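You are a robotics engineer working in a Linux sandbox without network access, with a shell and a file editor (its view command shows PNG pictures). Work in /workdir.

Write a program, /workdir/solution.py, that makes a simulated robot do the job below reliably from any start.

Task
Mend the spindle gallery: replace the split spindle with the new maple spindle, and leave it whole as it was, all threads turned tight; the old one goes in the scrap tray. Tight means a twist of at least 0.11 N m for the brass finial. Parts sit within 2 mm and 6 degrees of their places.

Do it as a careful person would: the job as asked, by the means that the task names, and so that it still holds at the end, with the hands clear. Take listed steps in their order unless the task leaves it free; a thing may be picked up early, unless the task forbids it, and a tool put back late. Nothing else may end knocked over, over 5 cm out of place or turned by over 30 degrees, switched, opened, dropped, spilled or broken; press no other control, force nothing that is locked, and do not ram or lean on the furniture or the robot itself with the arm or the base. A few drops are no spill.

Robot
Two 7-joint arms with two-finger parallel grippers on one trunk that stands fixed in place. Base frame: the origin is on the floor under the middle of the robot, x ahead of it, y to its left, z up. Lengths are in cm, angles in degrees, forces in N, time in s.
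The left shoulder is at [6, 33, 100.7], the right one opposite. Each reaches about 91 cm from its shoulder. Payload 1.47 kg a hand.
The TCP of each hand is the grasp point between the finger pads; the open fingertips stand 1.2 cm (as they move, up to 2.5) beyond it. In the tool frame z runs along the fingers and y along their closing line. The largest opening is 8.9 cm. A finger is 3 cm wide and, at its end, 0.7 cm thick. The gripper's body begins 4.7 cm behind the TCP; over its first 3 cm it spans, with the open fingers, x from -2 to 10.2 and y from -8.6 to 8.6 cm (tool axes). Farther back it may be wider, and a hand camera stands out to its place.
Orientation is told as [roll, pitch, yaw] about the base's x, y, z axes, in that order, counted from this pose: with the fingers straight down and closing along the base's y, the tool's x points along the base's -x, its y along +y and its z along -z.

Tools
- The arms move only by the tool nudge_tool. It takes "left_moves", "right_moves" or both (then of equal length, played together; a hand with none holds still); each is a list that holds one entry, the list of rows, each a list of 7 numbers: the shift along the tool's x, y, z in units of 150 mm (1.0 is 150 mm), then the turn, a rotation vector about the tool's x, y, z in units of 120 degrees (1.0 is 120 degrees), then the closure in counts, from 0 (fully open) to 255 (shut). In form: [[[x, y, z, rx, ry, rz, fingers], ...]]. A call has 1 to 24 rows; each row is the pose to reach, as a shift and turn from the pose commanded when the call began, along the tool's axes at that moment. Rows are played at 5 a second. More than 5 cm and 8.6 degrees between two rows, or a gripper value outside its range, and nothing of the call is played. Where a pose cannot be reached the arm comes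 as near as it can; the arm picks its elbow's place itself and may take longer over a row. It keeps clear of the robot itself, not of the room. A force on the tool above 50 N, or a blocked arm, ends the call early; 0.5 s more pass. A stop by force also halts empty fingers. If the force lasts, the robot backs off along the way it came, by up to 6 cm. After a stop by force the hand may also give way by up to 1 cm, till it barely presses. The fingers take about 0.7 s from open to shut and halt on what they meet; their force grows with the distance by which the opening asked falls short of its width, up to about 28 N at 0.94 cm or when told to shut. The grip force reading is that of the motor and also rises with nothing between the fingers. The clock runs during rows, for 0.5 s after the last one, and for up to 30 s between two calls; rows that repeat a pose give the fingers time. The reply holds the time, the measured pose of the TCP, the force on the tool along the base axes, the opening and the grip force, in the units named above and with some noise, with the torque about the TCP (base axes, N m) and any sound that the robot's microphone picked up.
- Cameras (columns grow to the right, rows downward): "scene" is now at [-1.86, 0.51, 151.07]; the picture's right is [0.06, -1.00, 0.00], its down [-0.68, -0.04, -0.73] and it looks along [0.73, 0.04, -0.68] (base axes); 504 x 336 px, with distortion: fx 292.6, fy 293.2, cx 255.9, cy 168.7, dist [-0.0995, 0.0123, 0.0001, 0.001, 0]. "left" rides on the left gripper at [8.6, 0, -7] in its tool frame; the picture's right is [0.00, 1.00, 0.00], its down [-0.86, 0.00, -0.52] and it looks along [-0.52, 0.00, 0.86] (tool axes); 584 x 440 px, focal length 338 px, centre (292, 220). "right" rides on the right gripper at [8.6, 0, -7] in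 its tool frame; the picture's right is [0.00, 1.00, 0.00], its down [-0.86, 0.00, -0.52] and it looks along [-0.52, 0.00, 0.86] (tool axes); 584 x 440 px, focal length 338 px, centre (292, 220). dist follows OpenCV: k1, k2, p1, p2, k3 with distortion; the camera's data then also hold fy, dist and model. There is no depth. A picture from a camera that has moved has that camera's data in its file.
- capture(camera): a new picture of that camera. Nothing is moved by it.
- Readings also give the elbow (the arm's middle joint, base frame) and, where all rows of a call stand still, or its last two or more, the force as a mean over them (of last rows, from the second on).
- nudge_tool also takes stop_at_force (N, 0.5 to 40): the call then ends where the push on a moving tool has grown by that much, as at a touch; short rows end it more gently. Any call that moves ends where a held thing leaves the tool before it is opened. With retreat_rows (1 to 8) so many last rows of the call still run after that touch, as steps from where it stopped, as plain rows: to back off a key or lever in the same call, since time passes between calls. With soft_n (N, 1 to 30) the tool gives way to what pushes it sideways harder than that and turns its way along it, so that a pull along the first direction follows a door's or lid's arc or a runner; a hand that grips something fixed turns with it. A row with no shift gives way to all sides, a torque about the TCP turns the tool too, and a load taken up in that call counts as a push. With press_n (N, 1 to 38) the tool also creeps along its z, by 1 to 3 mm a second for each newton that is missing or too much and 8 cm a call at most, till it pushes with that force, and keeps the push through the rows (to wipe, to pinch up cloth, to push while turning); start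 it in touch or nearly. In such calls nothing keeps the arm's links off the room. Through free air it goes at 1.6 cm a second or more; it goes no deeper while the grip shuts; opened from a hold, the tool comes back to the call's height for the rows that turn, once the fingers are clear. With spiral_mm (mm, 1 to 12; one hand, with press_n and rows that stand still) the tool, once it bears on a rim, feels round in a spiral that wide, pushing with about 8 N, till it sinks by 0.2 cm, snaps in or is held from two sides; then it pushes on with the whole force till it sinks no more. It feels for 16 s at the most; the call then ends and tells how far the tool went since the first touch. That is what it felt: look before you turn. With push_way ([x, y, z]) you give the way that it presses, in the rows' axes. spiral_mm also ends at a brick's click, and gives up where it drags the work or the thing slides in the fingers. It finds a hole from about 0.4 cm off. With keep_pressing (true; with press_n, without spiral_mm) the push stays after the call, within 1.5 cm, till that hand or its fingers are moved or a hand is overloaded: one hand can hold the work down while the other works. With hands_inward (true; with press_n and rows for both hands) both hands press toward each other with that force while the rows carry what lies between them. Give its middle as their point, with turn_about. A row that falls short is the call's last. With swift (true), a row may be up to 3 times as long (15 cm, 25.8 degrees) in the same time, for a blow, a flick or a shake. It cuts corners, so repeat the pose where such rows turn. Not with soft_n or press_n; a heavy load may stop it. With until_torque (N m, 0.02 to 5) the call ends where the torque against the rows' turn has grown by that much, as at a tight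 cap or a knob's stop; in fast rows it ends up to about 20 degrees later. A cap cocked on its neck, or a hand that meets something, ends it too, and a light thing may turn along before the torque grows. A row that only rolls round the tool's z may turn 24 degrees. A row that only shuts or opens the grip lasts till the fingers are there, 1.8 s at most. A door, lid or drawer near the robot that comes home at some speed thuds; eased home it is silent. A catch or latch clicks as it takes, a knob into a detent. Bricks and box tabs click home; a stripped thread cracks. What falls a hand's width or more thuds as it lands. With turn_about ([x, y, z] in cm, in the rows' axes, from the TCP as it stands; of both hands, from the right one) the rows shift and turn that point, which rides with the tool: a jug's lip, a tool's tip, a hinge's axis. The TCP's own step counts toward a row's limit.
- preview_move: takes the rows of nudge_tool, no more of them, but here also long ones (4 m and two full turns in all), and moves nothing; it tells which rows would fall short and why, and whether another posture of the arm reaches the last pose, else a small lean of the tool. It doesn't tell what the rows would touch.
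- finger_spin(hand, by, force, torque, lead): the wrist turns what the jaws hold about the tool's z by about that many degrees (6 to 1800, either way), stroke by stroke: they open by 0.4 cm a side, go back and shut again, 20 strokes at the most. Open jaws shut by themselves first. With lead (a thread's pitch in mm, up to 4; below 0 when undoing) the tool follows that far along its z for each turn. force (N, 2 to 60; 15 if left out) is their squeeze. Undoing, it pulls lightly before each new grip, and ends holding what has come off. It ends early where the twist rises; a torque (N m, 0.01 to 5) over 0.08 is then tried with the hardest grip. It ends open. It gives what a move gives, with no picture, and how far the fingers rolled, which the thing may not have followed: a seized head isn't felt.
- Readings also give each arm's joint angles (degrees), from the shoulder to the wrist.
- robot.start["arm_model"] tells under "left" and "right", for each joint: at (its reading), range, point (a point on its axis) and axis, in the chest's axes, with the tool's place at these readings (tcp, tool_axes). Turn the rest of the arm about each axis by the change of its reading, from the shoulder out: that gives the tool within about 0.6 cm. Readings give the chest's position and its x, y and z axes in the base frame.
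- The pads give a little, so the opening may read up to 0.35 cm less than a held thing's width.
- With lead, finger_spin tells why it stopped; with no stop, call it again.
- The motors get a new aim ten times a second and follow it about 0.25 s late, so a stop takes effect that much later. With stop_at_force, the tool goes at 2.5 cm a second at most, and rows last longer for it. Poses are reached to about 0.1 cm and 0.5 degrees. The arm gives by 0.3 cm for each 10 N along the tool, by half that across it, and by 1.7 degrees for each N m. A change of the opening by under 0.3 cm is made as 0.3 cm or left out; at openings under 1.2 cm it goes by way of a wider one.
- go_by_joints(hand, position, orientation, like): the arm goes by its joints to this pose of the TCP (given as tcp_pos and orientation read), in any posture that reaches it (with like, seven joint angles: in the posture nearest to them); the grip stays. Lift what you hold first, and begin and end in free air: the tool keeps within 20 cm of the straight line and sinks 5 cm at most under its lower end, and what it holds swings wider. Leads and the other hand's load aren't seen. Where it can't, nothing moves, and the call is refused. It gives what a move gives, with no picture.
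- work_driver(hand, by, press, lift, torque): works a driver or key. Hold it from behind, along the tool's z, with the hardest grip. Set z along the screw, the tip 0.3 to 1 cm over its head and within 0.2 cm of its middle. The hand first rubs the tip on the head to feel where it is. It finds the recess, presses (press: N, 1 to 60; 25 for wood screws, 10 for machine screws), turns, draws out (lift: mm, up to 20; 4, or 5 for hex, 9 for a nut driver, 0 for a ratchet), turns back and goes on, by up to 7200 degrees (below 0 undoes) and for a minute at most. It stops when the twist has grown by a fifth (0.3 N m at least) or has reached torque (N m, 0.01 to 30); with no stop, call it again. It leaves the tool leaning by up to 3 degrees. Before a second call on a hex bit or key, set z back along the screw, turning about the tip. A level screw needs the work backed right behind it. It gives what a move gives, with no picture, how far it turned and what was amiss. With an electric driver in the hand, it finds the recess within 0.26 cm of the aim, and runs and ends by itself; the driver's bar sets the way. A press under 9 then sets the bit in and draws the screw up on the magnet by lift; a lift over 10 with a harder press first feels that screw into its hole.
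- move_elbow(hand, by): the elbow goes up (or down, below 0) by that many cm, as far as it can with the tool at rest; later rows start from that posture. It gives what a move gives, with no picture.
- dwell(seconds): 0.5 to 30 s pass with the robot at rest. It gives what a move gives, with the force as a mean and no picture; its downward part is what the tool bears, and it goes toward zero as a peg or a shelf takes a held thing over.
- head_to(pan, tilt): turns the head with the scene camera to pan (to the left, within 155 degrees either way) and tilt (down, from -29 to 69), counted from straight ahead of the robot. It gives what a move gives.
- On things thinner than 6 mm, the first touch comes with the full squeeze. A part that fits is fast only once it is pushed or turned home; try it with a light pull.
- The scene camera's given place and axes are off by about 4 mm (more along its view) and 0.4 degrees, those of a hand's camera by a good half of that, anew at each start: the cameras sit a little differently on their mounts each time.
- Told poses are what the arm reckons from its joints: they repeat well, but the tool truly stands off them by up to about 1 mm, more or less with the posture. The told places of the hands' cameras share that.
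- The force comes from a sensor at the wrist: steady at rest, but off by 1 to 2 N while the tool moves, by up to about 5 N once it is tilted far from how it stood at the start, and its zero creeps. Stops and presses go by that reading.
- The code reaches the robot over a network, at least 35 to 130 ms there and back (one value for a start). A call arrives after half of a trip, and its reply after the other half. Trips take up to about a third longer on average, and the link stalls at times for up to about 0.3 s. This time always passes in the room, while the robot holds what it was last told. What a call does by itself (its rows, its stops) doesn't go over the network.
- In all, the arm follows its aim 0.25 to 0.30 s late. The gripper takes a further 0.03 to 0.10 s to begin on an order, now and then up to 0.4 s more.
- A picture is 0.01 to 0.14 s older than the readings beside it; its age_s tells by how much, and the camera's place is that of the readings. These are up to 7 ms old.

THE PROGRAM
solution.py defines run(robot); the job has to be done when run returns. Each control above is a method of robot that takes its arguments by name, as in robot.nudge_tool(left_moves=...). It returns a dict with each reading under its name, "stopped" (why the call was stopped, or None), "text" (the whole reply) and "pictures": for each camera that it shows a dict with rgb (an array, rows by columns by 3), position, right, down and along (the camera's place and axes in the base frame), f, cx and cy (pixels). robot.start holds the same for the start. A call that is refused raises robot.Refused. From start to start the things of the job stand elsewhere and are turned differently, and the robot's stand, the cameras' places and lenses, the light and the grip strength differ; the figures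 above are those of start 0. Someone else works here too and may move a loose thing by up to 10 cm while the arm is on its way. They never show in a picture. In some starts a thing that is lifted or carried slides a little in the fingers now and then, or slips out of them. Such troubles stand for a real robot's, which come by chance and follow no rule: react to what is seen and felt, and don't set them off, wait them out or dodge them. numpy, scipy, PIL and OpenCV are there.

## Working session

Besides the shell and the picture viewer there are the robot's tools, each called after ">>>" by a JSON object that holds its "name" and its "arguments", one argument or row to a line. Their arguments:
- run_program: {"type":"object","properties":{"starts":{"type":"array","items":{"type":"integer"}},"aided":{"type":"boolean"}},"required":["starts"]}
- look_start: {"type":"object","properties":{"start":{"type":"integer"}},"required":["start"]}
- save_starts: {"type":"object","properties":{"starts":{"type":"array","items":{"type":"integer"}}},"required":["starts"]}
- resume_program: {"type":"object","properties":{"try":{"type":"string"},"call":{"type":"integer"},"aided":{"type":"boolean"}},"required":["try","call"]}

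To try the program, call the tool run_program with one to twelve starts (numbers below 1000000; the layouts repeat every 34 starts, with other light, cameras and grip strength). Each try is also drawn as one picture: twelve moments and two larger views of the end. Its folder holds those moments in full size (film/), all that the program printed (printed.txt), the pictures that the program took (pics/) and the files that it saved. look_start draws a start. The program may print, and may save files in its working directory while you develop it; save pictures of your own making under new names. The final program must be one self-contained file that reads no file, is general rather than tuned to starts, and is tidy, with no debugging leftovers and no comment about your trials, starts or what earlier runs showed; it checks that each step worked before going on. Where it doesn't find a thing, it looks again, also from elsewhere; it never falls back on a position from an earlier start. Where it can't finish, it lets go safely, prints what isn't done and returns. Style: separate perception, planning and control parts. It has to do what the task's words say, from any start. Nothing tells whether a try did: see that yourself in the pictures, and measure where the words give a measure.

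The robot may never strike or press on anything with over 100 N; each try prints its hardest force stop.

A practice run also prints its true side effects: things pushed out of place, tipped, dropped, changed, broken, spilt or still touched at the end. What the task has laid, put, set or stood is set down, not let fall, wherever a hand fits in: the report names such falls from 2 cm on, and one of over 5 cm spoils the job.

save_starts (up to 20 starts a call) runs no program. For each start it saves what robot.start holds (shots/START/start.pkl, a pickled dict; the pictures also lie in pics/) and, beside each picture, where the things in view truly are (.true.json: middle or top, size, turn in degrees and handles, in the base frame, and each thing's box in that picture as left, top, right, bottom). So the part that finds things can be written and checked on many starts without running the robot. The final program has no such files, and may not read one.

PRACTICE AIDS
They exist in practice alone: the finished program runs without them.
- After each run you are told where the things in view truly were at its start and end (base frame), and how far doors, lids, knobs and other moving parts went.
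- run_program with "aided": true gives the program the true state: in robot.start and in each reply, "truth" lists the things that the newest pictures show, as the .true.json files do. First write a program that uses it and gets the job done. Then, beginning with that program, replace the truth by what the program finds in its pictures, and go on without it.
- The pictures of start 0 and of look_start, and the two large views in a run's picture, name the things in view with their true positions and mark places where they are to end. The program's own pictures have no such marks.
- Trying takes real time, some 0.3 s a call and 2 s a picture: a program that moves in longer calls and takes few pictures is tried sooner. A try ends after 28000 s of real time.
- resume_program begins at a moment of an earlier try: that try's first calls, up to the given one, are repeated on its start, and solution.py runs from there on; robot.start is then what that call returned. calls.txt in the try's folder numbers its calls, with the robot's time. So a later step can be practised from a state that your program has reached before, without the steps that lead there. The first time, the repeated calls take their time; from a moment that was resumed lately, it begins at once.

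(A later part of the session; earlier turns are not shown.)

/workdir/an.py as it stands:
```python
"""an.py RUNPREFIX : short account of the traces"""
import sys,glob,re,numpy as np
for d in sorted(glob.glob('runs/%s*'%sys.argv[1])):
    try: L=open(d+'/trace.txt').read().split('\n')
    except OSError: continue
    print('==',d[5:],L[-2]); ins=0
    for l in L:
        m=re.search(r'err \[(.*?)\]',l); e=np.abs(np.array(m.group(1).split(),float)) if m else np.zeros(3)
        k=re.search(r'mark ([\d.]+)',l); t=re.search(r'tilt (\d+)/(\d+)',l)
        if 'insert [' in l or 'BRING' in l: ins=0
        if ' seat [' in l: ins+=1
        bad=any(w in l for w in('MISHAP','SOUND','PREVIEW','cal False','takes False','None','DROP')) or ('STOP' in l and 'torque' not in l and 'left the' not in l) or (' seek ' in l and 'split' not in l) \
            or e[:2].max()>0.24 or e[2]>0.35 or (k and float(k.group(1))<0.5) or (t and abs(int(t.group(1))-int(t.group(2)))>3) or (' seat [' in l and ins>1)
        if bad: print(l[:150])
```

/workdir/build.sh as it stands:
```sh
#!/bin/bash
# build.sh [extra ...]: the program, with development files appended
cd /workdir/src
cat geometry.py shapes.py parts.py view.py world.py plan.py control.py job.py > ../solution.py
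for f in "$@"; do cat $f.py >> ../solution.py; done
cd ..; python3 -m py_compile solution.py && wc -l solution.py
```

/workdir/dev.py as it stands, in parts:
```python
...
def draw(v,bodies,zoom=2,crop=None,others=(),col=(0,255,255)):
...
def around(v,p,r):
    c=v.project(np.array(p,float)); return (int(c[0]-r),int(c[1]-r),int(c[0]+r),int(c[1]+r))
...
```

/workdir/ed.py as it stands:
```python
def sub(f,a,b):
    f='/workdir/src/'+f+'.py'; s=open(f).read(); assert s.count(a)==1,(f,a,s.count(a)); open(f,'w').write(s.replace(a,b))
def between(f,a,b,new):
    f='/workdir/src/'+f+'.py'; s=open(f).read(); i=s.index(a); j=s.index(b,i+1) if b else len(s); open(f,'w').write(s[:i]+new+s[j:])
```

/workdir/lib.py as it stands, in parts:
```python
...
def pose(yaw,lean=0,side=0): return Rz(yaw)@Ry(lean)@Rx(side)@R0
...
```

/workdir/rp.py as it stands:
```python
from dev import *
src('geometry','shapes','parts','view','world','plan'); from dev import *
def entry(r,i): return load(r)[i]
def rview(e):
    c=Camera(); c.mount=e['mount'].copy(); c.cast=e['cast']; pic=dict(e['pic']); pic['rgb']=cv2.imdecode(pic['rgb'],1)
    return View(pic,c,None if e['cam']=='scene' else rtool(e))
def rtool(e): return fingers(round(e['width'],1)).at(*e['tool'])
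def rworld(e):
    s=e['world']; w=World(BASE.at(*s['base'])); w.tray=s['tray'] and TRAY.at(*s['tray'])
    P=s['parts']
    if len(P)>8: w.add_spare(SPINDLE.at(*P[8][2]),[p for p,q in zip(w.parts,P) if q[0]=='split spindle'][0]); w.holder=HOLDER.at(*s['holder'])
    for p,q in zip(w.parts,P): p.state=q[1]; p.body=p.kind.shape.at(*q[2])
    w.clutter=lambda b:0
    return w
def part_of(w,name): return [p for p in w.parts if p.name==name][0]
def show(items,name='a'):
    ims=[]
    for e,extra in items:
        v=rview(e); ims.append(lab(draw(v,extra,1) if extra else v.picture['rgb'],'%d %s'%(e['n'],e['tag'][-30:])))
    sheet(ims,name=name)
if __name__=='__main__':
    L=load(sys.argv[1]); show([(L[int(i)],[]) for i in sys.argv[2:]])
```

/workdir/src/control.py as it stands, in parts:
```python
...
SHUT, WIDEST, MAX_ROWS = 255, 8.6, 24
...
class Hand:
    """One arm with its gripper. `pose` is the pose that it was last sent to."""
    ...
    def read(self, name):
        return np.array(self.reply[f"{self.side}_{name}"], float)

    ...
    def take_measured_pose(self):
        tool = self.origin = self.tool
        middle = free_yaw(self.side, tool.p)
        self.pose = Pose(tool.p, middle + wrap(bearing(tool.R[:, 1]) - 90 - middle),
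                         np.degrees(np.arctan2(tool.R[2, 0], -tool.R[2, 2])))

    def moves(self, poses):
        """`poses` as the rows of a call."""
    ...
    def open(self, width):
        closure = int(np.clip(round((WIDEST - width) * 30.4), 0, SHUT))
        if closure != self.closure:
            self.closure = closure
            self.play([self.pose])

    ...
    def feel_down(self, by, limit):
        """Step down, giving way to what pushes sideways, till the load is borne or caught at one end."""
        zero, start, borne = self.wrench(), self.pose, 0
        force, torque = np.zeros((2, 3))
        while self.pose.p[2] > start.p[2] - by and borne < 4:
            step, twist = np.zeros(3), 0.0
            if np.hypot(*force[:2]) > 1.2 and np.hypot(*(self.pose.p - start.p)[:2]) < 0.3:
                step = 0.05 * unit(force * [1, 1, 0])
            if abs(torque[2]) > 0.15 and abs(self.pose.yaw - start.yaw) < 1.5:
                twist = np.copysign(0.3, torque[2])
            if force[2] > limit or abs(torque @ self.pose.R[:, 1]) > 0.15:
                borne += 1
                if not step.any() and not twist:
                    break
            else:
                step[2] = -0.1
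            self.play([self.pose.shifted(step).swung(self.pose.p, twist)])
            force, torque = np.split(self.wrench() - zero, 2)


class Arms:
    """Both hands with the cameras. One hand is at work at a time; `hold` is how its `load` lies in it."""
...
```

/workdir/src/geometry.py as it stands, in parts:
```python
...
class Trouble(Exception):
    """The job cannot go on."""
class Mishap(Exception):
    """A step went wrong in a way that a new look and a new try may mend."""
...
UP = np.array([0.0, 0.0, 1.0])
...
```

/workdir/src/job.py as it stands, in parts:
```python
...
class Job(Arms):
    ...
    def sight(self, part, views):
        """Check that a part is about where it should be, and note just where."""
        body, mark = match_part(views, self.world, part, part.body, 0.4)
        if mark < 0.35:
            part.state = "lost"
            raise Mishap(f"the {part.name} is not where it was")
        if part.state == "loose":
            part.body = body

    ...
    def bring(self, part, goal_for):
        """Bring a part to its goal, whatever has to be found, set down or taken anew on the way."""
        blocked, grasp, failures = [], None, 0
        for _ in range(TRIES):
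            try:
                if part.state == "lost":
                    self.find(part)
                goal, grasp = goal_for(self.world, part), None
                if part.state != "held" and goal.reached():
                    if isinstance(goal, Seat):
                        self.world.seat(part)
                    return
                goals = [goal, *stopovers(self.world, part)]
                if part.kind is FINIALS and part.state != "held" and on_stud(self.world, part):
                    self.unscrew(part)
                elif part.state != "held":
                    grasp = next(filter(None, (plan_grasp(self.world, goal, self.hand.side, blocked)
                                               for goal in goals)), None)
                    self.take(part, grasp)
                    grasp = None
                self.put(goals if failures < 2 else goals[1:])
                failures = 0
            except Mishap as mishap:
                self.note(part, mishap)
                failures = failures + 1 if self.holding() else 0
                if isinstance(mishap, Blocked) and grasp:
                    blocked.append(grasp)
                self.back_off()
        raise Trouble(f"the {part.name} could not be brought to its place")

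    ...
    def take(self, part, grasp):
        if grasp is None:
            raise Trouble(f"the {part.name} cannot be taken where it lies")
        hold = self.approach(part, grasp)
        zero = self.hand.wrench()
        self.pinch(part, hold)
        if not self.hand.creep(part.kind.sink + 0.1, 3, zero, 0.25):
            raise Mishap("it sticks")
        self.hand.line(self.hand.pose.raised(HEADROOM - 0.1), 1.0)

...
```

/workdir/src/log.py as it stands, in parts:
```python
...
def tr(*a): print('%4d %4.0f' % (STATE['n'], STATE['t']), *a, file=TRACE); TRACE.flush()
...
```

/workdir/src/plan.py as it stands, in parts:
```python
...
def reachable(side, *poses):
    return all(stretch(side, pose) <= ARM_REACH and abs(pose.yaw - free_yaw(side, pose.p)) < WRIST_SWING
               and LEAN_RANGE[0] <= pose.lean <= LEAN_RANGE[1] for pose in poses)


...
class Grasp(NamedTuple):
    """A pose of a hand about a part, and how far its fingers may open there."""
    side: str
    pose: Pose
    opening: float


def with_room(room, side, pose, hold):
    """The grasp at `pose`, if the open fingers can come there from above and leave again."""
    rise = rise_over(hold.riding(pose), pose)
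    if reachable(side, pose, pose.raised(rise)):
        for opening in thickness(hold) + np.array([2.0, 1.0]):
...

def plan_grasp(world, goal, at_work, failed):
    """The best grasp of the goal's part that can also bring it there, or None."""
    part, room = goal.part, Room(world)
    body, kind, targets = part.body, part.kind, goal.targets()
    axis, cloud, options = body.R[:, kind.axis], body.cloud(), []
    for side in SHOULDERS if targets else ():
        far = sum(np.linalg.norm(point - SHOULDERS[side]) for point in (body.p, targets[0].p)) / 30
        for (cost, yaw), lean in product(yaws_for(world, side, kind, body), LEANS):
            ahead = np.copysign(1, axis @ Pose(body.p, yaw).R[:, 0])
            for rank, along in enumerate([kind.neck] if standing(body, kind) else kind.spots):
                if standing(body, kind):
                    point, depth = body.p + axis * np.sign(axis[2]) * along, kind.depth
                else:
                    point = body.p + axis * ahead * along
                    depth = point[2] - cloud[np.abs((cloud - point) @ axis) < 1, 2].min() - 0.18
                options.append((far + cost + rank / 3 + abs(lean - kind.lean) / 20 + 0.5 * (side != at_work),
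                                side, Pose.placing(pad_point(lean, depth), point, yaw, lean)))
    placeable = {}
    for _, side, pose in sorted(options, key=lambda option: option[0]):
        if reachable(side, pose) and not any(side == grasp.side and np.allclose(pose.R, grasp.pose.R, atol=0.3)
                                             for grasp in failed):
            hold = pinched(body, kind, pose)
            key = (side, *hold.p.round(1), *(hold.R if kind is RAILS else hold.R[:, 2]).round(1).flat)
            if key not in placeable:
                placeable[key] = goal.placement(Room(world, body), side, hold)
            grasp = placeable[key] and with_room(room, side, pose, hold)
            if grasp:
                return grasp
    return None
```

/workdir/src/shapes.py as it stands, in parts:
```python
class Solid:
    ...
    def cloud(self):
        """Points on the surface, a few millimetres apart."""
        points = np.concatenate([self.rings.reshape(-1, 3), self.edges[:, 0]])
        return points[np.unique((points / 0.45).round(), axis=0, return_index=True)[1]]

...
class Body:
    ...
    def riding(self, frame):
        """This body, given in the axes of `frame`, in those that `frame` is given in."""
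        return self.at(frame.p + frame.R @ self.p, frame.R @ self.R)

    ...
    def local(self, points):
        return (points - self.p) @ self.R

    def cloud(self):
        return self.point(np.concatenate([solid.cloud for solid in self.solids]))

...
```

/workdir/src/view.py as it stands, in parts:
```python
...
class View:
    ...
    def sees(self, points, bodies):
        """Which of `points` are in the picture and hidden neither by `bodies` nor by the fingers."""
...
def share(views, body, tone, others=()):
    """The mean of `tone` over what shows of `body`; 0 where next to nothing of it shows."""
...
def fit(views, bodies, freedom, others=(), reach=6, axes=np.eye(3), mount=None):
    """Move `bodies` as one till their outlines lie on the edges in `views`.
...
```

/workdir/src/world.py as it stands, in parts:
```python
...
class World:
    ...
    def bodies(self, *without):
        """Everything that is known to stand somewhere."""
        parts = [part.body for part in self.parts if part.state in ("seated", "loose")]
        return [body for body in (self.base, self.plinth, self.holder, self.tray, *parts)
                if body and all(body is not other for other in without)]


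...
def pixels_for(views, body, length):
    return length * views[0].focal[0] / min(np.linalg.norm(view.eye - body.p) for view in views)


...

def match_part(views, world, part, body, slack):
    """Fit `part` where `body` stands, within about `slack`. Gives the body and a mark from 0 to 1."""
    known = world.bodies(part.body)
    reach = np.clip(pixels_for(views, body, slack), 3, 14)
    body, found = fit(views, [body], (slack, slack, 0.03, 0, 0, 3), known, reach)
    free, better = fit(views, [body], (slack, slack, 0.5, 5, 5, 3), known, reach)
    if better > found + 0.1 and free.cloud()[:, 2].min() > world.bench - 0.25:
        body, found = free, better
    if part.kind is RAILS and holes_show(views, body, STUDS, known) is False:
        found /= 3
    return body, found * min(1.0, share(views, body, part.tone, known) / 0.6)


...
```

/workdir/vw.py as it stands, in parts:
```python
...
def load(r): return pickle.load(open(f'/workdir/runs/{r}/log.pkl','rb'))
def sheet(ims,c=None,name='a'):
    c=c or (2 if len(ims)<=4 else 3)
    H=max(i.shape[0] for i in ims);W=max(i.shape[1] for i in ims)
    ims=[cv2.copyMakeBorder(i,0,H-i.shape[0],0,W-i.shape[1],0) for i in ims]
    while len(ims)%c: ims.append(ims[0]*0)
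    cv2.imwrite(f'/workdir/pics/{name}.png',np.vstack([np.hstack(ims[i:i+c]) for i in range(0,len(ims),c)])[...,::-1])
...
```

```bash
cd /workdir && cat t_plan.py && ls runs | tail -40 && python3 an.py 033 | cut -c1-140 | head -90
```

```text
from dev import *
src('geometry','shapes','parts','view','world','plan'); from dev import *
World.clutter=lambda s,b:0
LAY=[(70,11),(65,-4),(55,11),(65,1),(65,11),(70,16),(60,6),(60,1),(65,6)]
def mk(G):
    g=np.array([*G,80.0]); w=World(BASE.at(g,turn('z',90))); w.tray=TRAY.at(g+[-3,-24.5,0]); w.add_spare(SPINDLE.at(g+[-3,23.5,5.1]),w.spindles[3]); return w
def ps(w,p): return '%s y%.0f l%.0f'%(w.base.local(p.p).round(1),p.yaw,p.lean)
def sim(w,part,goal_for,side='left',verbose=True):
    for k in range(6):
        t=time.time(); goal=goal_for(w,part)
        if goal.reached(): return side
        goals=[goal,*stopovers(w,part)]
        if part.kind is FINIALS and on_stud(w,part):
            tu=plan_turning(w,part); g=Grasp(tu.side,tu.pose,4.3); note='span %d'%tu.span
        else:
            g=next(filter(None,(plan_grasp(w,x,side,[]) for x in goals)),None); note=''
        if g is None: print('  !!',part.name,'no grasp'); return None
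        side=g.side; hold=pinched(part.body,part.kind,g.pose); part.state='held'; room=Room(w)
        for i,x in enumerate(goals):
            pl=x.placement(room,side,hold)
            if pl: break
        else: print('  !!',part.name,'no place'); return None
        a=g.pose.raised(part.kind.sink+HEADROOM); b=pl[1].pose.raised(x.sink+HEADROOM)
        way=next(routes(w,side,a,b,thickness(hold),hold),None)
        if verbose or way is None: print('  ',part.name,side,note,ps(w,g.pose),'o%.1f'%g.opening,'->',i,ps(w,pl[1].pose),'o%.1f'%pl[1].opening,'route',way and (len(way),round(way[0].p[2],1)),'%.1fs'%(time.time()-t))
        part.body=pl[0]; part.state='loose'
        if i==0:
            if goal_for is Seat: part.tight=True; w.seat(part)
            return side
    print('  !! loop'); return None
if __name__=='__main__':
  for G in [LAY[int(k)] for k in sys.argv[1:]] or LAY:
    w=mk(G); print(G); s='right'
    for part,goal in [(w.finials[0],parking),(w.finials[1],parking),(w.rail,parking),(w.split,Tray),(w.spare,Seat),(w.rail,Seat),(w.finials[1],Seat),(w.finials[0],Seat)]:
        s=sim(w,part,goal,s) or s
022_start8
022_start9
023_start11
024_start2
024_start6
025_start2
026_start2
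027_start2
027_start5
028_start0
028_start1
028_start11
028_start5
029_start1
029_start102
029_start103
029_start104
029_start105
029_start106
029_start107
029_start108
029_start109
029_start110
030_start103
031_start103
031_start107
032_start103
032_start107
033_start111
033_start112
033_start113
033_start114
033_start115
033_start116
033_start117
033_start118
033_start119
033_start120
033_start121
033_start122
== 033_start111  989 1343 cpu 21
 231  396   hold left finial [ 0.13  0.06 -0.08] err [ 0.04  0.3  -0.17] tilt 1/0
 254  420   match left finial mark 0.75 moved [-0.04  0.06  0.01] err [-0.07  0.32 -0.03] tilt 0/0
 363  544   match new spindle mark 0.77 moved [ 0.01  0.01 -0.01] err [ 0.01  0.25 -0.08] tilt 0/0
 428  604   match new spindle mark 0.68 moved [ 0.02 -0.05 -0.  ] err [ 0.02  0.25 -0.1 ] tilt 0/0
 433  611   match maple spindle mark 0.82 moved [-0.02  0.01 -0.  ] err [ 0.05  0.25 -0.1 ] tilt 0/0
 433  611   match maple spindle mark 0.79 moved [-0.01 -0.03  0.  ] err [ 0.04  0.27 -0.1 ] tilt 0/0
 433  611   match new spindle mark 0.77 moved [ 0.05 -0.03  0.  ] err [ 0.06  0.26 -0.1 ] tilt 0/0
 535  721   match left finial mark 0.75 moved [ 0.01 -0.03  0.01] err [-0.06  0.28 -0.02] tilt 0/0
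 539  725   match left finial mark 0.76 moved [ 0.02  0.05 -0.  ] err [-0.05  0.33 -0.02] tilt 0/0
 553  738   hold left finial [-0.01  0.02  0.11] err [ 0.01  0.25 -0.11] tilt 0/2
 980 1330   match split spindle mark 0.26 moved [-0.13  0.1  -0.  ] err [ 0.    0.34 -0.16] tilt 90/90
 980 1330 MISHAP split spindle the split spindle is not where it was [ 55.44  21.05 105.68] y228 l31.2 8.9
== 033_start112  381  663 cpu 72
 180  282 SOUND heard: thud
 180  282 MISHAP left finial stopped in row 9 (left hand): the held thing left the tool [55.37 20.03 96.28] y272 l-1.0 0.0
 191  295   seek left finial 14 [57.82 17.49 81.58] err [ 0.02 -0.11 -0.  ] tilt 0/0
 196  310   match left finial mark 0.00 moved [ 0.02  0.05 -0.  ] err [ 0.04 -0.06 -0.  ] tilt 0/0
 196  310 MISHAP left finial the left finial is not where it was [57.82 17.49 87.17] y210 l0.0 4.25
 206  322   seek left finial 14 [57.8  17.5  81.57] err [-0.   -0.1  -0.01] tilt 0/0
 211  338   match left finial mark 0.00 moved [ 0.05  0.05 -0.  ] err [ 0.05 -0.05 -0.01] tilt 0/0
 211  338 MISHAP left finial the left finial is not where it was [57.8  17.5  87.16] y210 l0.0 4.28
 221  350   seek left finial 14 [57.84 17.46 81.58] err [ 0.04 -0.14  0.  ] tilt 0/0
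 226  367   match left finial mark 0.00 moved [-0.   0.1 -0. ] err [ 0.04 -0.04 -0.  ] tilt 0/0
 226  367 MISHAP left finial the left finial is not where it was [57.84 17.46 87.17] y210 l0.0 4.22
 236  379   seek left finial 14 [57.79 17.47 81.57] err [-0.01 -0.13 -0.01] tilt 0/0
 241  396   match left finial mark 0.00 moved [ 0.06  0.08 -0.  ] err [ 0.05 -0.04 -0.01] tilt 0/0
 241  396 MISHAP left finial the left finial is not where it was [57.79 17.47 87.16] y210 l0.0 4.22
 251  408   seek left finial 14 [57.82 17.5  81.57] err [ 0.02 -0.1  -0.01] tilt 0/0
 256  424   match left finial mark 0.00 moved [ 0.05  0.05 -0.  ] err [ 0.06 -0.05 -0.01] tilt 0/0
 256  424 MISHAP left finial the left finial is not where it was [57.82 17.5  87.16] y210 l0.0 4.22
 266  436   seek left finial 14 [57.84 17.57 81.57] err [ 0.04 -0.03 -0.01] tilt 0/0
 271  453   match left finial mark 0.00 moved [ 0.   -0.05 -0.  ] err [ 0.04 -0.09 -0.01] tilt 0/0
 271  453 MISHAP left finial the left finial is not where it was [57.84 17.57 87.16] y210 l0.0 4.22
 281  465   seek left finial 14 [57.85 17.58 81.57] err [ 0.05 -0.02 -0.01] tilt 0/0
 286  482   match left finial mark 0.00 moved [ 0.01 -0.05  0.  ] err [ 0.06 -0.07 -0.01] tilt 0/0
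 286  482 MISHAP left finial the left finial is not where it was [57.85 17.58 87.16] y210 l0.0 4.28
 296  494   seek left finial 14 [57.85 17.56 81.57] err [ 0.05 -0.04 -0.01] tilt 0/0
 301  510   match left finial mark 0.00 moved [-0.03 -0.05  0.  ] err [ 0.02 -0.09 -0.01] tilt 0/0
 301  510 MISHAP left finial the left finial is not where it was [57.85 17.56 87.16] y210 l0.0 4.25
 311  522   seek left finial 14 [57.83 17.58 81.57] err [ 0.03 -0.02 -0.01] tilt 0/0
 316  539   match left finial mark 0.00 moved [ 0.   -0.06 -0.  ] err [ 0.03 -0.09 -0.01] tilt 0/0
 316  539 MISHAP left finial the left finial is not where it was [57.83 17.58 87.16] y210 l0.0 4.28
 326  551   seek left finial 14 [57.85 17.57 81.57] err [ 0.05 -0.03 -0.01] tilt 0/0
 331  568   match left finial mark 0.00 moved [-0.02 -0.05  0.  ] err [ 0.04 -0.08 -0.01] tilt 0/0
 331  568 MISHAP left finial the left finial is not where it was [57.85 17.57 87.16] y210 l0.0 4.25
 341  580   seek left finial 14 [57.85 17.57 81.58] err [ 0.05 -0.03 -0.  ] tilt 0/0
 346  596   match left finial mark 0.00 moved [-0.01 -0.06 -0.  ] err [ 0.04 -0.09 -0.  ] tilt 0/0
 346  596 MISHAP left finial the left finial is not where it was [57.85 17.57 87.17] y210 l0.0 4.25
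 356  608   seek left finial 14 [57.85 17.57 81.57] err [ 0.05 -0.03 -0.01] tilt 0/0
 361  625   match left finial mark 0.00 moved [-0.01 -0.04  0.  ] err [ 0.04 -0.07 -0.01] tilt 0/0
 361  625 MISHAP left finial the left finial is not where it was [57.85 17.57 87.16] y210 l0.0 4.28
 371  637   seek left finial 14 [57.84 17.55 81.57] err [ 0.04 -0.05 -0.01] tilt 0/0
 376  653   match left finial mark 0.00 moved [ 0.   -0.04  0.  ] err [ 0.04 -0.09 -0.01] tilt 0/0
 376  653 MISHAP left finial the left finial is not where it was [57.84 17.55 87.16] y210 l0.0 4.28
== 033_start113  748 1019 cpu 26
 606  794   match right finial mark 0.00 moved [0.03 0.07 0.  ] err [ 1.45 -5.   -0.07] tilt 0/0
 606  794 MISHAP right finial the right finial is not where it was [43.62 -3.07 87.1 ] y90 l0.0 4.24
 616  808   seek right finial 14 [42.2   1.97 81.53] err [-0.   -0.03 -0.05] tilt 0/0
== 033_start114  776 1032 cpu 27
 445  568   seat [64.92  1.18 79.93] 89.88
== 033_start115 1037 1402 cpu 18
== 033_start116  917 1327 cpu 29
 255  436   hold rail [0.11 0.07 0.06] err [-0.08 -0.35 -0.14] tilt 0/0
 259  446   hold rail [-0.04 -0.03  0.03] err [-0.03 -0.3  -0.22] tilt 0/0
 278  462   match rail mark 0.91 moved [-0.04 -0.03 -0.  ] err [-0.05 -0.29 -0.19] tilt 0/0
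 300  495   hold split spindle [-0.    0.13 -0.08] err [ 0.08 -0.27 -0.09] tilt 62/62
 413  623   match rail mark 0.86 moved [-0.01  0.04 -0.02] err [-0.06 -0.25 -0.21] tilt 0/0
 433  641   hold rail [0.06 0.1  0.02] err [-0.09 -0.33 -0.18] tilt 0/0
 437  646   hold rail [ 0.03 -0.05 -0.08] err [-0.05 -0.34 -0.05] tilt 1/0
 914 1323   match rail mark 0.92 moved [-0.08 -0.07 -0.01] err [ 0.02 -0.28 -0.19] tilt 0/0
 914 1323   match right finial mark 0.77 moved [-0.12 -0.14 -0.  ] err [-0.05 -0.25 -0.17] tilt 0/0
 914 1323   match maple spindle mark 0.78 moved [-0.03 -0.1  -0.  ] err [-0.02 -0.26 -0.19] tilt 0/0
 914 1323   match split spindle mark 0.82 moved [ 0.02 -0.03 -0.  ] err [-0.05 -0.26 -0.24] tilt 90/90
 914 1323   match new spindle mark 0.80 moved [-0.02 -0.11 -0.  ] err [ 0.05 -0.27 -0.19] tilt 0/0
== 033_start117  735  982 cpu 17
 402  517   hold rail [ 0.02 -0.02  0.01] err [-0.02 -0.33 -0.12] tilt 0/0
== 033_start118  787 1122 cpu 24
 219  349 MISHAP rail stopped in row 1 (left hand): the held thing left the tool [59.96 -1.62 94.65] y90 l25.0 0.0
 230  361   seek rail 14 [59.99  0.75 90.27] err [-0.01 -0.15 -0.03] tilt 0/0
 445  612   hold rail [0.01 0.03 0.  ] err [ 0.08 -0.25  0.05] tilt 0/0
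== 033_start119  740 1045 cpu 23
== 033_start120  741  990 cpu 15
 222  330   hold rail [-0.13 -0.01  0.25] err [ 0.15 -0.25 -0.07] tilt 2/2
== 033_start121  750 1056 cpu 21
== 033_start122  989 1390 cpu 33
 337  530   seek split spindle 14 [ 62.36 -13.68  80.49] err [ 0.16  0.12 -0.61] tilt 89/90
 342  539   match new spindle mark 0.61 moved [-0.17  0.33 -0.  ] err [-0.12  0.35 -0.09] tilt 0/0
 346  543   match new spindle mark 0.64 moved [-0.03  0.01 -0.33] err [-0.15  0.37 -0.41] tilt 3/0
 355  551   hold new spindle [-0.24 -0.02  0.06] err [-0.15  0.07 -0.46] tilt 0/0
```

```bash
cd /workdir && cat src/exp.py | head -40; python3 - <<'E'
from rp import *
L=load('033_start122')
for i,e in enumerate(L):
    if 335<e['n']<360: print(i,e['n'],e['tag'])
e=[e for e in L if e['n']==342][0]
for t in e['truth']: print({k:v for k,v in t.items() if k!='box'})
print(e['world']['holder'][0], e['world']['parts'][8][2][0])
E
```

```text
def run(robot):
    np.set_printoptions(precision=2, suppress=True)
    s = Job(robot)
    try:
        for side, h in s.h.items(): h.by_joints(s.home(side), [-18.0, 15, 0, 100, 0, 65, 0])
        s.look('scene', 'scene')
        s.G = G = s.get('gallery rail')[0]; g = G * [1, 1, 0]
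        L, R = s.h['left'], s.h['right']
        def look(tag):
            s.look('left', tag); s.log[-1]['other'] = (R.measured(), R.width)
        ball = g + [0, -12.8, 92.7]
        R.line(Pose([45, -10, 106], 230, 30)); R.line(Pose([45, 5, 104], 270, 90))
        L.line(Pose([42, 30, 118], 140, 31)); L.line(Pose([45, 4, 117], 90+0, 31))
        for w in (8.6, 5.5, 4.3, 3.2, 2.3, 0):
            R.open(w); R.play([R.pose]*3); R.wrench(); look('w')
        R.open(4.3)
        p, M = R.measured()
        R.reply = robot.nudge_tool(right_moves=[[[0,0,0,0,0,k*15/120,R.counts] for k in range(1,7)]]); R.wrench(); look('roll')
        R.reply = robot.nudge_tool(right_moves=[[[0,0,0,0,0,-k*15/120,R.counts] for k in range(1,7)]])
        L.line(Pose([42, 30, 118], 140, 31)); L.line(s.home('left')); R.line(Pose([45, -10, 106], 230, 30))
        h = R; mid = 210; span = 240; lean = 0
        grip = lambda a, dz: Pose.holding(ball + UP * dz, mid + a, lean, depth_for(lean))
        s.over(h, grip(0, 4), 98, False); s.go(h, grip(0, 0), True); h.play(s.stroke(h, grip, 0, -span / 2, 0, 0)); z = 0
        for k in range(10):
            h.shut(); h.play(s.stroke(h, grip, -span / 2, span / 2, z, z + span / 3600)); z += span / 3600
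            if k < 9: h.open(3.7); h.play(s.stroke(h, grip, span / 2, -span / 2, z, z))
        h.creep(h.pose.p[2] + 0.9, 2.2, h.wrench()[0]); h.play(s.stroke(h, grip, span / 2, 0, z + 0.9, z + 0.9)); s.go(h, grip(0, 5))
        R.line(Pose([45, -10, 106], 230, 30)); R.line(Pose([45, 5, 104], 270, 90)); R.wrench()
        L.line(Pose([42, 30, 118], 140, 31)); L.line(Pose([45, 10, 112], 90, 31)); look('finial')
        L.line(Pose([45, 11, 109.5], 90, 31)); look('finial')
    finally: pickle.dump(s.log, open('log.pkl', 'wb'))
25 337 scrap/bring/find/look_at
26 342 bring/take/approach/aim
27 346 bring/take/approach/aim
28 355 fill_row/bring/put/check_hold
29 359 bring/put/insert/check_hold
{'name': 'maple spindle', 'centre': [65.1, 19.5, 86.1], 'size': [1.3, 1.3, 8.8], 'yaw': -89.0, 'tilt': 0, 'foot_top_z': [81.7, 90.5]}
{'name': 'new maple spindle', 'centre': [62.0, 34.5, 85.1], 'size': [1.3, 1.3, 8.8], 'yaw': -90.0, 'tilt': 0, 'foot_top_z': [80.7, 89.5]}
{'name': 'maple spindle', 'centre': [65.1, 11.0, 86.1], 'size': [1.3, 1.3, 8.8], 'yaw': -90.0, 'tilt': 0, 'foot_top_z': [81.7, 90.5]}
{'name': 'maple spindle', 'centre': [65.1, 6.8, 86.1], 'size': [1.3, 1.3, 8.8], 'yaw': -90.0, 'tilt': 0, 'foot_top_z': [81.7, 90.5]}
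{'name': 'maple spindle', 'centre': [65.1, 2.5, 86.1], 'size': [1.3, 1.3, 8.8], 'yaw': -91.0, 'tilt': 0, 'foot_top_z': [81.7, 90.5]}
{'name': 'gallery rail', 'centre': [53.6, 17.3, 80.7], 'size': [29.2, 2.6, 1.4], 'yaw': -90.0, 'tilt': 0, 'foot_top_z': [80.0, 81.4]}
{'name': 'brass finial', 'centre': [53.6, 37.1, 81.7], 'size': [2.3, 2.3, 3.5], 'yaw': -103.0, 'tilt': 0, 'foot_top_z': [80.0, 83.5]}
{'name': 'brass finial', 'centre': [53.6, -2.8, 81.7], 'size': [2.3, 2.3, 3.5], 'yaw': -150.0, 'tilt': 0, 'foot_top_z': [80.0, 83.5]}
{'name': 'split spindle', 'centre': [62.2, -13.8, 81.1], 'size': [1.3, 1.3, 8.8], 'yaw': 91.0, 'tilt': 90, 'foot_top_z': [80.2, 81.9]}
{'name': 'scrap tray', 'top': [62.0, -13.5, 80.4], 'size': [8.4, 14.4], 'yaw': -90.0}
{'name': 'sanding block', 'centre': [78.5, 21.0, 81.5], 'size': [11.0, 6.2, 3.0], 'yaw': -82.0, 'tilt': 0, 'foot_top_z': [80.0, 83.0]}
{'name': 'gallery base', 'centre': [65.1, 11.0, 86.3], 'size': [30.0, 7.0, 11.3], 'yaw': -90.0, 'tilt': 0, 'foot_top_z': [80.6, 91.9]}
{'name': 'foam brush', 'centre': [88.0, 14.2, 80.7], 'size': [20.5, 5.0, 1.4], 'yaw': 82.0, 'tilt': 0, 'foot_top_z': [80.0, 81.4]}
{'name': 'dyed maple slat', 'centre': [81.0, 65.5, 82.8], 'size': [54.0, 8.0, 1.2], 'yaw': -90.0, 'tilt': 0, 'foot_top_z': [82.2, 83.4]}
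{'name': 'raw test board', 'centre': [78.5, 2.5, 80.7], 'size': [20.0, 9.0, 1.4], 'yaw': -88.0, 'tilt': 0, 'foot_top_z': [80.0, 81.4]}
{'name': 'dye pot', 'centre': [101.6, 38.0, 86.0], 'size': [11.1, 10.8, 12.0], 'yaw': -90.0, 'tilt': 0, 'foot_top_z': [80.0, 92.0]}
[62.05 34.52 79.92] [62.05 34.52 85.02]
```

```bash
cd /workdir && python3 - <<'E'
from rp import *
ims=[]
for r,tagn in (('033_start122',342),('033_start122',346),('033_start111',None),('033_start119',None)):
    L=load(r)
    e=[e for e in L if (e['n']==tagn if tagn else ('aim' in e['tag'] and e['world']['parts'][0][1]=='loose' and [p for p in e['world']['parts'] if p[0]=='split spindle'][0][1]=='loose'))][0]
    v=rview(e); w=rworld(e); b=w.spare.body
    ims.append(lab(draw(v,[b,w.holder],2,around(v,b.p-UP*1.5,120)),'%s %d'%(r,e['n'])))
sheet(ims,name='a')
E
```

```text
(no output)
```

View /workdir/pics/a.png

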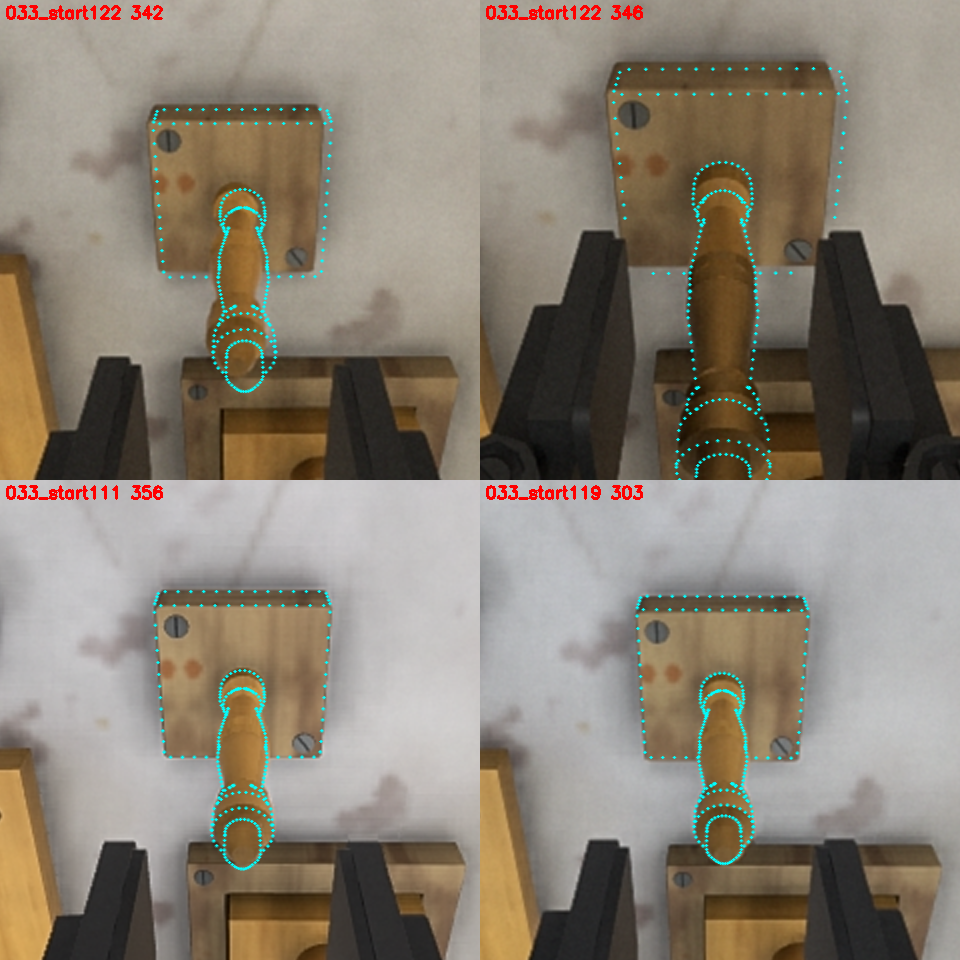

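```bash
cd /workdir && grep -h " cal " runs/033_start1{11,16,19,22}/trace.txt; grep -v "pic " runs/033_start122/trace.txt | sed -n '/BRING new spindle/,/BRING left finial Seat/p' | cut -c1-130 | head -70
```

```text
  19   27   cal True [-0.03 -0.15  0.18 -0.03 -0.03 -0.04] [70.07 11.22 79.9 ] 90.23
  36   53   cal True [ 0.11 -0.01 -0.36  0.01  0.08 -0.06] [69.96 10.96 79.94] 90.34
  19   27   cal True [ 0.26  0.19 -0.33  0.03  0.06 -0.21] [69.96 15.84 79.81] 89.96
  36   54   cal True [ 0.01 -0.23 -0.08  0.07 -0.1  -0.14] [69.88 16.11 79.96] 90.14
  19   28   cal True [-0.13 -0.16 -0.25  0.08  0.09  0.12] [65.03  6.04 79.94] 89.96
  36   54   cal True [-0.01 -0.28  0.19  0.38 -0.02 -0.12] [65.01  6.02 79.77] 89.85
  19   28   cal True [-0.   -0.18  0.36 -0.28  0.19 -0.11] [65.03 11.03 79.96] 89.84
  36   54   cal True [ 0.02 -0.11  0.15 -0.    0.12 -0.05] [65.05 11.   79.92] 90.12
 337  530 BRING new spindle Seat loose
 337  530 grasp new spindle Seat ('left', '[62.05 34.52 87.64] y270 l0.0', np.float64(3.3))
 342  539   match new spindle mark 0.61 moved [-0.17  0.33 -0.  ] err [-0.12  0.35 -0.09] tilt 0/0
 346  543   match new spindle mark 0.64 moved [-0.03  0.01 -0.33] err [-0.15  0.37 -0.41] tilt 3/0
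 355  551   hold new spindle [-0.24 -0.02  0.06] err [-0.15  0.07 -0.46] tilt 0/0
 355  551 insert [65.13 15.35 86.06] [65.15 15.48 88.75] y270 l2.5
 359  557   hold new spindle [ 0.02  0.03 -0.03] err [-0.08  0.19 -0.45] tilt 0/0
 363  563   seat [65.03 11.03 79.96] 89.84
 414  612       [ 0.    0.   -1.8   0.   -1.73  0.18 -0.01  0.    0.16 -0.01]
 414  612       [-0.05  0.   -1.9   0.   -0.85  0.05  0.12 -0.01  0.08 -0.01]
 414  612       [-0.05  0.   -2.3   0.   -0.14 -0.03  1.85 -0.01  0.02  0.01]
 414  612   let go [64.99 15.38 85.58] seated
 417  615   match new spindle mark 0.45 moved [-0.01 -0.01  0.  ] err [-0.07  0.07 -0.04] tilt 0/0
 422  623   match maple spindle mark 0.78 moved [ 0.03  0.12 -0.  ] err [-0.06  0.15 -0.04] tilt 0/0
 422  623   match maple spindle mark 0.72 moved [0.05 0.07 0.  ] err [-0.03  0.06 -0.04] tilt 0/0
 422  623   match maple spindle mark 0.68 moved [0.03 0.01 0.  ] err [-0.04  0.05 -0.04] tilt 0/0
 422  623   match new spindle mark 0.76 moved [ 0.08 -0.03  0.  ] err [ 0.02  0.05 -0.04] tilt 0/0
 422  623   match maple spindle mark 0.72 moved [ 0.06 -0.02 -0.  ] err [ 0.01  0.01 -0.04] tilt 0/0
 422  623 BRING maple spindle Seat seated
 422  623 BRING maple spindle Seat seated
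 422  623 BRING maple spindle Seat seated
 422  623 BRING new spindle Seat seated
 422  623 BRING maple spindle Seat seated
 422  623 BRING rail Seat loose
 422  623 grasp rail Seat ('left', '[53.61 14.75 83.02] y90 l25.0', np.float64(4.6))
 427  636   match rail mark 0.91 moved [-0.02 -0.09 -0.01] err [-0.01 -0.19 -0.08] tilt 0/0
 431  640   match rail mark 0.91 moved [-0.04 -0.01 -0.  ] err [-0.05 -0.2  -0.08] tilt 0/0
 446  652   hold rail [0.04 0.01 0.03] err [-0.09 -0.17 -0.05] tilt 1/0
 446  652 insert [65.03 11.03 90.26] [65.03  8.65 92.68] y90 l25.6
 450  657   hold rail [-0.04  0.01 -0.04] err [-0.09 -0.13 -0.02] tilt 0/0
 450  657   seat [65.08 11.02 79.96] 89.88
 475  683       [ 0.    0.   -0.9   0.    0.2  -0.79  1.41  0.16  0.05 -0.03]
 482  687   hold rail [ 0.05  0.02 -0.03] err [-0.06 -0.14  0.04] tilt 0/1
 482  687   seat [65.1  10.99 79.96] 89.87
 496  702       [ 0.    0.   -0.3   0.    0.31 -1.03  1.34  0.15  0.07 -0.06]
 496  702       [ 0.    0.   -0.4   0.    0.3  -1.13  1.9   0.26  0.01 -0.05]
 502  706   hold rail [-0.13 -0.01  0.23] err [-0.07 -0.13  0.08] tilt 1/2
 502  706   seat [65.09 11.03 79.96] 89.88
 520  727       [ 0.    0.   -0.7   0.    0.14 -0.2   1.65  0.19 -0.02 -0.01]
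 527  731   hold rail [ 0.01 -0.02  0.03] err [-0.09 -0.15  0.08] tilt 0/1
 527  731   seat [65.1  11.02 79.96] 89.88
 597  801       [ 0.    0.   -0.8   0.    0.01 -0.97  0.97  0.12 -0.07  0.01]
 597  801       [ 0.    0.   -0.9   0.    0.27 -2.47  1.98  0.24 -0.05 -0.03]
 597  801       [ 0.01 -0.05 -0.9   0.    0.29 -1.25  1.49  0.17  0.   -0.03]
 597  801       [ 0.02 -0.1  -2.5   0.   -0.1  -0.83  0.01 -0.03 -0.03  0.02]
 597  801       [ 0.02 -0.1  -3.1   0.    0.02 -0.61  1.59  0.21 -0.01  0.  ]
 597  801   let go [65.03 10.97 90.36] seated
 600  803   match rail mark 0.59 moved [-0.06 -0.    0.  ] err [ 0.04 -0.19 -0.04] tilt 0/0
 600  803 BRING left finial Seat loose
```

```bash
cd /workdir && cat > t_free.py <<'E'
from rp import *
import glob,multiprocessing as mp
def one(r):
    out=[]
    try: L=load(r)
    except Exception: return out
    for e in L:
        if not e['world'] or len(e['world']['parts'])<9: continue
        if 'aim' in e['tag'] or e['tag'].endswith('set_down') or e['tag'].endswith('insert') or 'screw_down' in e['tag']:
            if e['load']: continue
            w=rworld(e); v=rview(e); t=rtool(e)
            p=min([p for p in w.parts if p.state in('loose','seated')],key=lambda p:np.linalg.norm(p.body.cloud()[:,:2]-t.p[:2],axis=1).min()+0.01*np.linalg.norm(p.body.p-t.p))
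            known=w.bodies(p.body); slack=0.4; reach=np.clip(pixels_for([v],p.body,slack),3,14)
            b,f=fit([v],[p.body],(slack,slack,0.03,0,0,3),known,reach); fr,g=fit([v],[b],(slack,slack,0.5,5,5,3),known,reach)
            core=p.body.cloud(); vis=v.sees(core,known).mean()
            out.append((r,e['n'],p.name,p.state,f,g,share([v],b,p.tone,known),vis))
    return out
rs=[d[5:] for d in sorted(glob.glob('runs/033*')+glob.glob('runs/029*')+glob.glob('runs/032*'))]
with mp.Pool(8) as P: R=sum(P.map(one,rs),[])
for nm in sorted({(x[2],x[3]) for x in R}):
    a=np.array([x[4:] for x in R if (x[2],x[3])==nm]); print(nm,len(a),'found',np.percentile(a[:,0],[0,5,50]),'gain',np.percentile(a[:,1]-a[:,0],[50,95,100]),'share',np.percentile(a[:,2],[0,5,50]),'vis',np.percentile(a[:,3],[0,5,50]))
E
nproc; python3 t_free.py
```

```text
2
('left finial', 'loose') 79 found [0.64 0.66 0.74] gain [0.05 0.14 0.16] share [0.   0.   0.92] vis [0.13 0.22 1.  ]
('left finial', 'seated') 44 found [0.65 0.66 0.71] gain [0.08 0.14 0.16] share [0.83 0.85 0.9 ] vis [1. 1. 1.]
('maple spindle', 'seated') 42 found [0. 0. 0.] gain [0. 0. 0.] share [0. 0. 0.] vis [0. 0. 0.]
('new spindle', 'loose') 42 found [0.54 0.64 0.71] gain [0.01 0.06 0.11] share [0.97 0.98 0.98] vis [0.92 0.92 0.92]
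('new spindle', 'seated') 21 found [0.45 0.62 0.7 ] gain [-0.    0.01  0.02] share [0.97 0.98 0.98] vis [0.91 0.91 0.92]
('rail', 'loose') 66 found [0.84 0.86 0.91] gain [0.   0.01 0.02] share [0.79 0.81 0.86] vis [0.45 0.47 0.62]
('rail', 'seated') 5 found [0.59 0.62 0.78] gain [0.01 0.04 0.04] share [0.83 0.83 0.86] vis [0.51 0.51 0.61]
('right finial', 'loose') 102 found [0.03 0.67 0.73] gain [0.04 0.08 0.13] share [0.   0.91 0.94] vis [1. 1. 1.]
('right finial', 'seated') 43 found [0.6  0.61 0.71] gain [0.08 0.11 0.13] share [0.77 0.82 0.91] vis [1. 1. 1.]
('split spindle', 'seated') 22 found [0.68 0.68 0.74] gain [0.   0.02 0.04] share [0.79 0.79 0.95] vis [0.91 0.91 0.92]
```

```bash
cd /workdir && python3 - <<'E'
from ed import *
sub('world',"if better > found + 0.1 and","if better > found + 0.2 and")
sub('world','''def match_part(views''','''def in_sight(views, world, part):
    """Whether enough of a part can show in one of `views` to judge by."""
    return any(view.sees(part.body.cloud(), world.bodies(part.body)).mean() > 0.3 for view in views)


def match_part(views''')
sub('job','''        """Check that a part is about where it should be, and note just where."""
''','''        """Check that a part is about where it should be, and note just where, unless it is hidden."""
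        if not in_sight(views, self.world, part):
            return
''')
sub('control',"if np.hypot(*force[:2]) > 1.2 and","if np.hypot(*force[:2]) > 0.6 and")
E
for k in f s r o; do (timeout 550 python3 t_drop.py $k 30 1 > /tmp/drop_$k.txt 2>&1 &) ; done; sleep 240; tail -n 30 /tmp/drop_?.txt | grep -v "!!"
```

```text
==> /tmp/drop_f.txt <==
(65, 11) left finial [27.2 -1.2] yaw 52 tilt 126 None 1s
(65, -4) left finial [-16.9  11.5] yaw 271 tilt 126 None 2s
(65, 6) left finial [-11.5  10.2] yaw 238 tilt 90 None 2s
(65, -4) left finial [25.5  8.2] yaw 215 tilt 126 None 1s
(65, 11) right finial [-18.2   9.3] yaw 305 tilt 126 None 2s
f bad 5 of 30

==> /tmp/drop_o.txt <==
(70, 11) split spindle [12. 14.] yaw 9 tilt 90 None 10s
(70, 16) split spindle [25.5  8.2] yaw 215 tilt 90 None 9s
(70, 16) split spindle [-15.6   6.3] yaw 351 tilt 90 None 8s
o bad 3 of 30

==> /tmp/drop_r.txt <==
(65, 6) rail [-5.3 13.1] yaw -13 tilt 180 None 3s
(60, 6) rail [ 7.3 10.7] yaw 180 tilt 90 None 4s
(60, 6) rail [0.4 9.2] yaw -2 tilt 90 None 4s
(65, 1) rail [1.8 9.1] yaw 174 tilt 90 None 4s
(65, 11) rail [ 9.  10.8] yaw 168 tilt 90 None 3s
(60, 1) rail [ 6.8 11.3] yaw -7 tilt 180 None 3s
(70, 16) rail [ 3.8 10. ] yaw -15 tilt 90 None 3s
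(65, 6) rail [ 6.8 14.3] yaw 185 tilt 90 None 3s
(65, 1) rail [-2.2  8.2] yaw 181 tilt 90 None 3s
(65, -4) rail [ 1.1 10.1] yaw 8 tilt 90 None 2s
(65, 6) rail [-0.5 14.6] yaw -1 tilt 90 None 2s
(65, 11) rail [ 9.8 13.7] yaw 188 tilt 180 None 2s
(65, 11) rail [ 6.2 15.4] yaw -17 tilt 90 None 2s
(70, 11) rail [-4.3  8. ] yaw 189 tilt 90 None 2s
(65, 11) rail [ 1.3 11.3] yaw 201 tilt 90 None 2s
r bad 22 of 30

==> /tmp/drop_s.txt <==
(70, 11) new spindle [12. 14.] yaw 9 tilt 90 None 2s
(70, 16) new spindle [25.5  8.2] yaw 215 tilt 90 None 1s
(60, 6) new spindle [-18.2   9.3] yaw 305 tilt 90 None 2s
(60, 6) new spindle [ 2.7 -8.6] yaw 137 tilt 90 None 1s
(65, 6) new spindle [-1.4  8.1] yaw 12 tilt 90 None 2s
(65, -4) new spindle [-7.6 -8.5] yaw 318 tilt 90 None 1s
(65, 1) new spindle [20.7 -4.6] yaw 290 tilt 90 None 2s
(70, 16) new spindle [-15.6   6.3] yaw 351 tilt 90 None 2s
s bad 8 of 30
```

```bash
cd /workdir && cat > src/inject.py <<'E'

# ---- development only: drops at random moments of a carry ----
INJ = dict(left=None, load=None, count=0, job=None, rng=None)
CHANCE, MOST, ONLY = 0.4, 3, None
_play, _init = Hand.play, Arms.__init__
def init(s, robot):
    _init(s, robot); INJ['job'] = s
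    INJ['rng'] = np.random.default_rng(int(robot.start['pictures']['scene']['rgb'].astype(int).sum()))
Arms.__init__ = init
def play(s, poses, **o):
    job, rng = INJ['job'], INJ['rng']
    if job.load is not INJ['load']:
        INJ['load'], INJ['left'] = job.load, None
        if job.load and INJ['count'] < MOST and (ONLY is None or job.load.name in ONLY) and rng.random() < CHANCE: INJ['left'] = rng.uniform(1.5, 26)
    if job.load and INJ['left'] is not None and s.closure == SHUT:
        prev = s.pose
        for k, p in enumerate(poses):
            INJ['left'] -= np.linalg.norm(p.p - prev.p); prev = p
            if INJ['left'] < 0:
                INJ['left'] = None; INJ['count'] += 1
                k0 = max(k - 2, 0); m = s.moves(poses[k0:k + 1]) if False else None
                if k0: _play(s, poses[:k0], **o)
                rows = poses[k0:k + 2]; m = s.moves(rows); wide = int((WIDEST - s.width - 0.8) * 30.4)
                for r in m[s.side + '_moves'][0][k - k0:]: r[6] = wide
                s.reply = s.robot.nudge_tool(**m); s.take_measured_pose()
                try: _play(s, [s.pose] * 2)
                except Mishap: pass
                tr('DROP', job.load.name, job.world.base.local(job.hold.riding(s.tool).p))
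                raise Mishap('dropped')
    return _play(s, poses, **o)
Hand.play = play
E
python3 - <<'E'
from ed import *
sub('job','''        blocked, grasp, failures = [], None, 0
''','''        failed, grasp, failures = [], None, 0
''')
sub('job','''                    grasp = next(filter(None, (plan_grasp(self.world, goal, self.hand.side, blocked)
                                               for goal in goals)), None)
                    self.take(part, grasp)
                    grasp = None
''','''                    grasp = choose_grasp(self.world, goals, self.hand.side, failed)
                    self.take(part, grasp)
''')
sub('job','''                if isinstance(mishap, Blocked) and grasp:
                    blocked.append(grasp)
''','''                if grasp and not self.load:
                    failed += [grasp] * (2 if isinstance(mishap, Blocked) else 1)
''')
sub('job','''        if grasp is None:
            raise Trouble(f"the {part.name} cannot be taken where it lies")
''','')
sub('plan','''def plan_grasp(world, goal, at_work, failed):
    """The best grasp of the goal's part that can also bring it there, or None."""''','''def plan_grasp(world, goal, at_work, failed):
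    """The best grasp of the goal's part that can also bring it there and has not `failed` twice, or None."""''')
sub('plan','''        if reachable(side, pose) and not any(side == grasp.side and np.allclose(pose.R, grasp.pose.R, atol=0.3)
                                             for grasp in failed):
''','''        if reachable(side, pose) and sum(grasp.resembles(side, pose) for grasp in failed) < 2:
''')
sub('plan','''    opening: float

''','''    opening: float

    def resembles(self, side, pose):
        return side == self.side and np.allclose(pose.R, self.pose.R, atol=0.3) \\
            and np.linalg.norm(pose.p - self.pose.p) < 3

''')
s=open('src/plan.py').read().rstrip('\n')+'''


def choose_grasp(world, goals, at_work, failed):
    """A grasp for the first of `goals` that there is one for."""
    for goal in goals:
        grasp = plan_grasp(world, goal, at_work, failed)
        if grasp:
            return grasp
    raise Trouble(f"the {goals[0].part.name} cannot be taken where it lies")
'''
open('src/plan.py','w').write(s)
E
./build.sh log inject
```

```text
1798 solution.py
```

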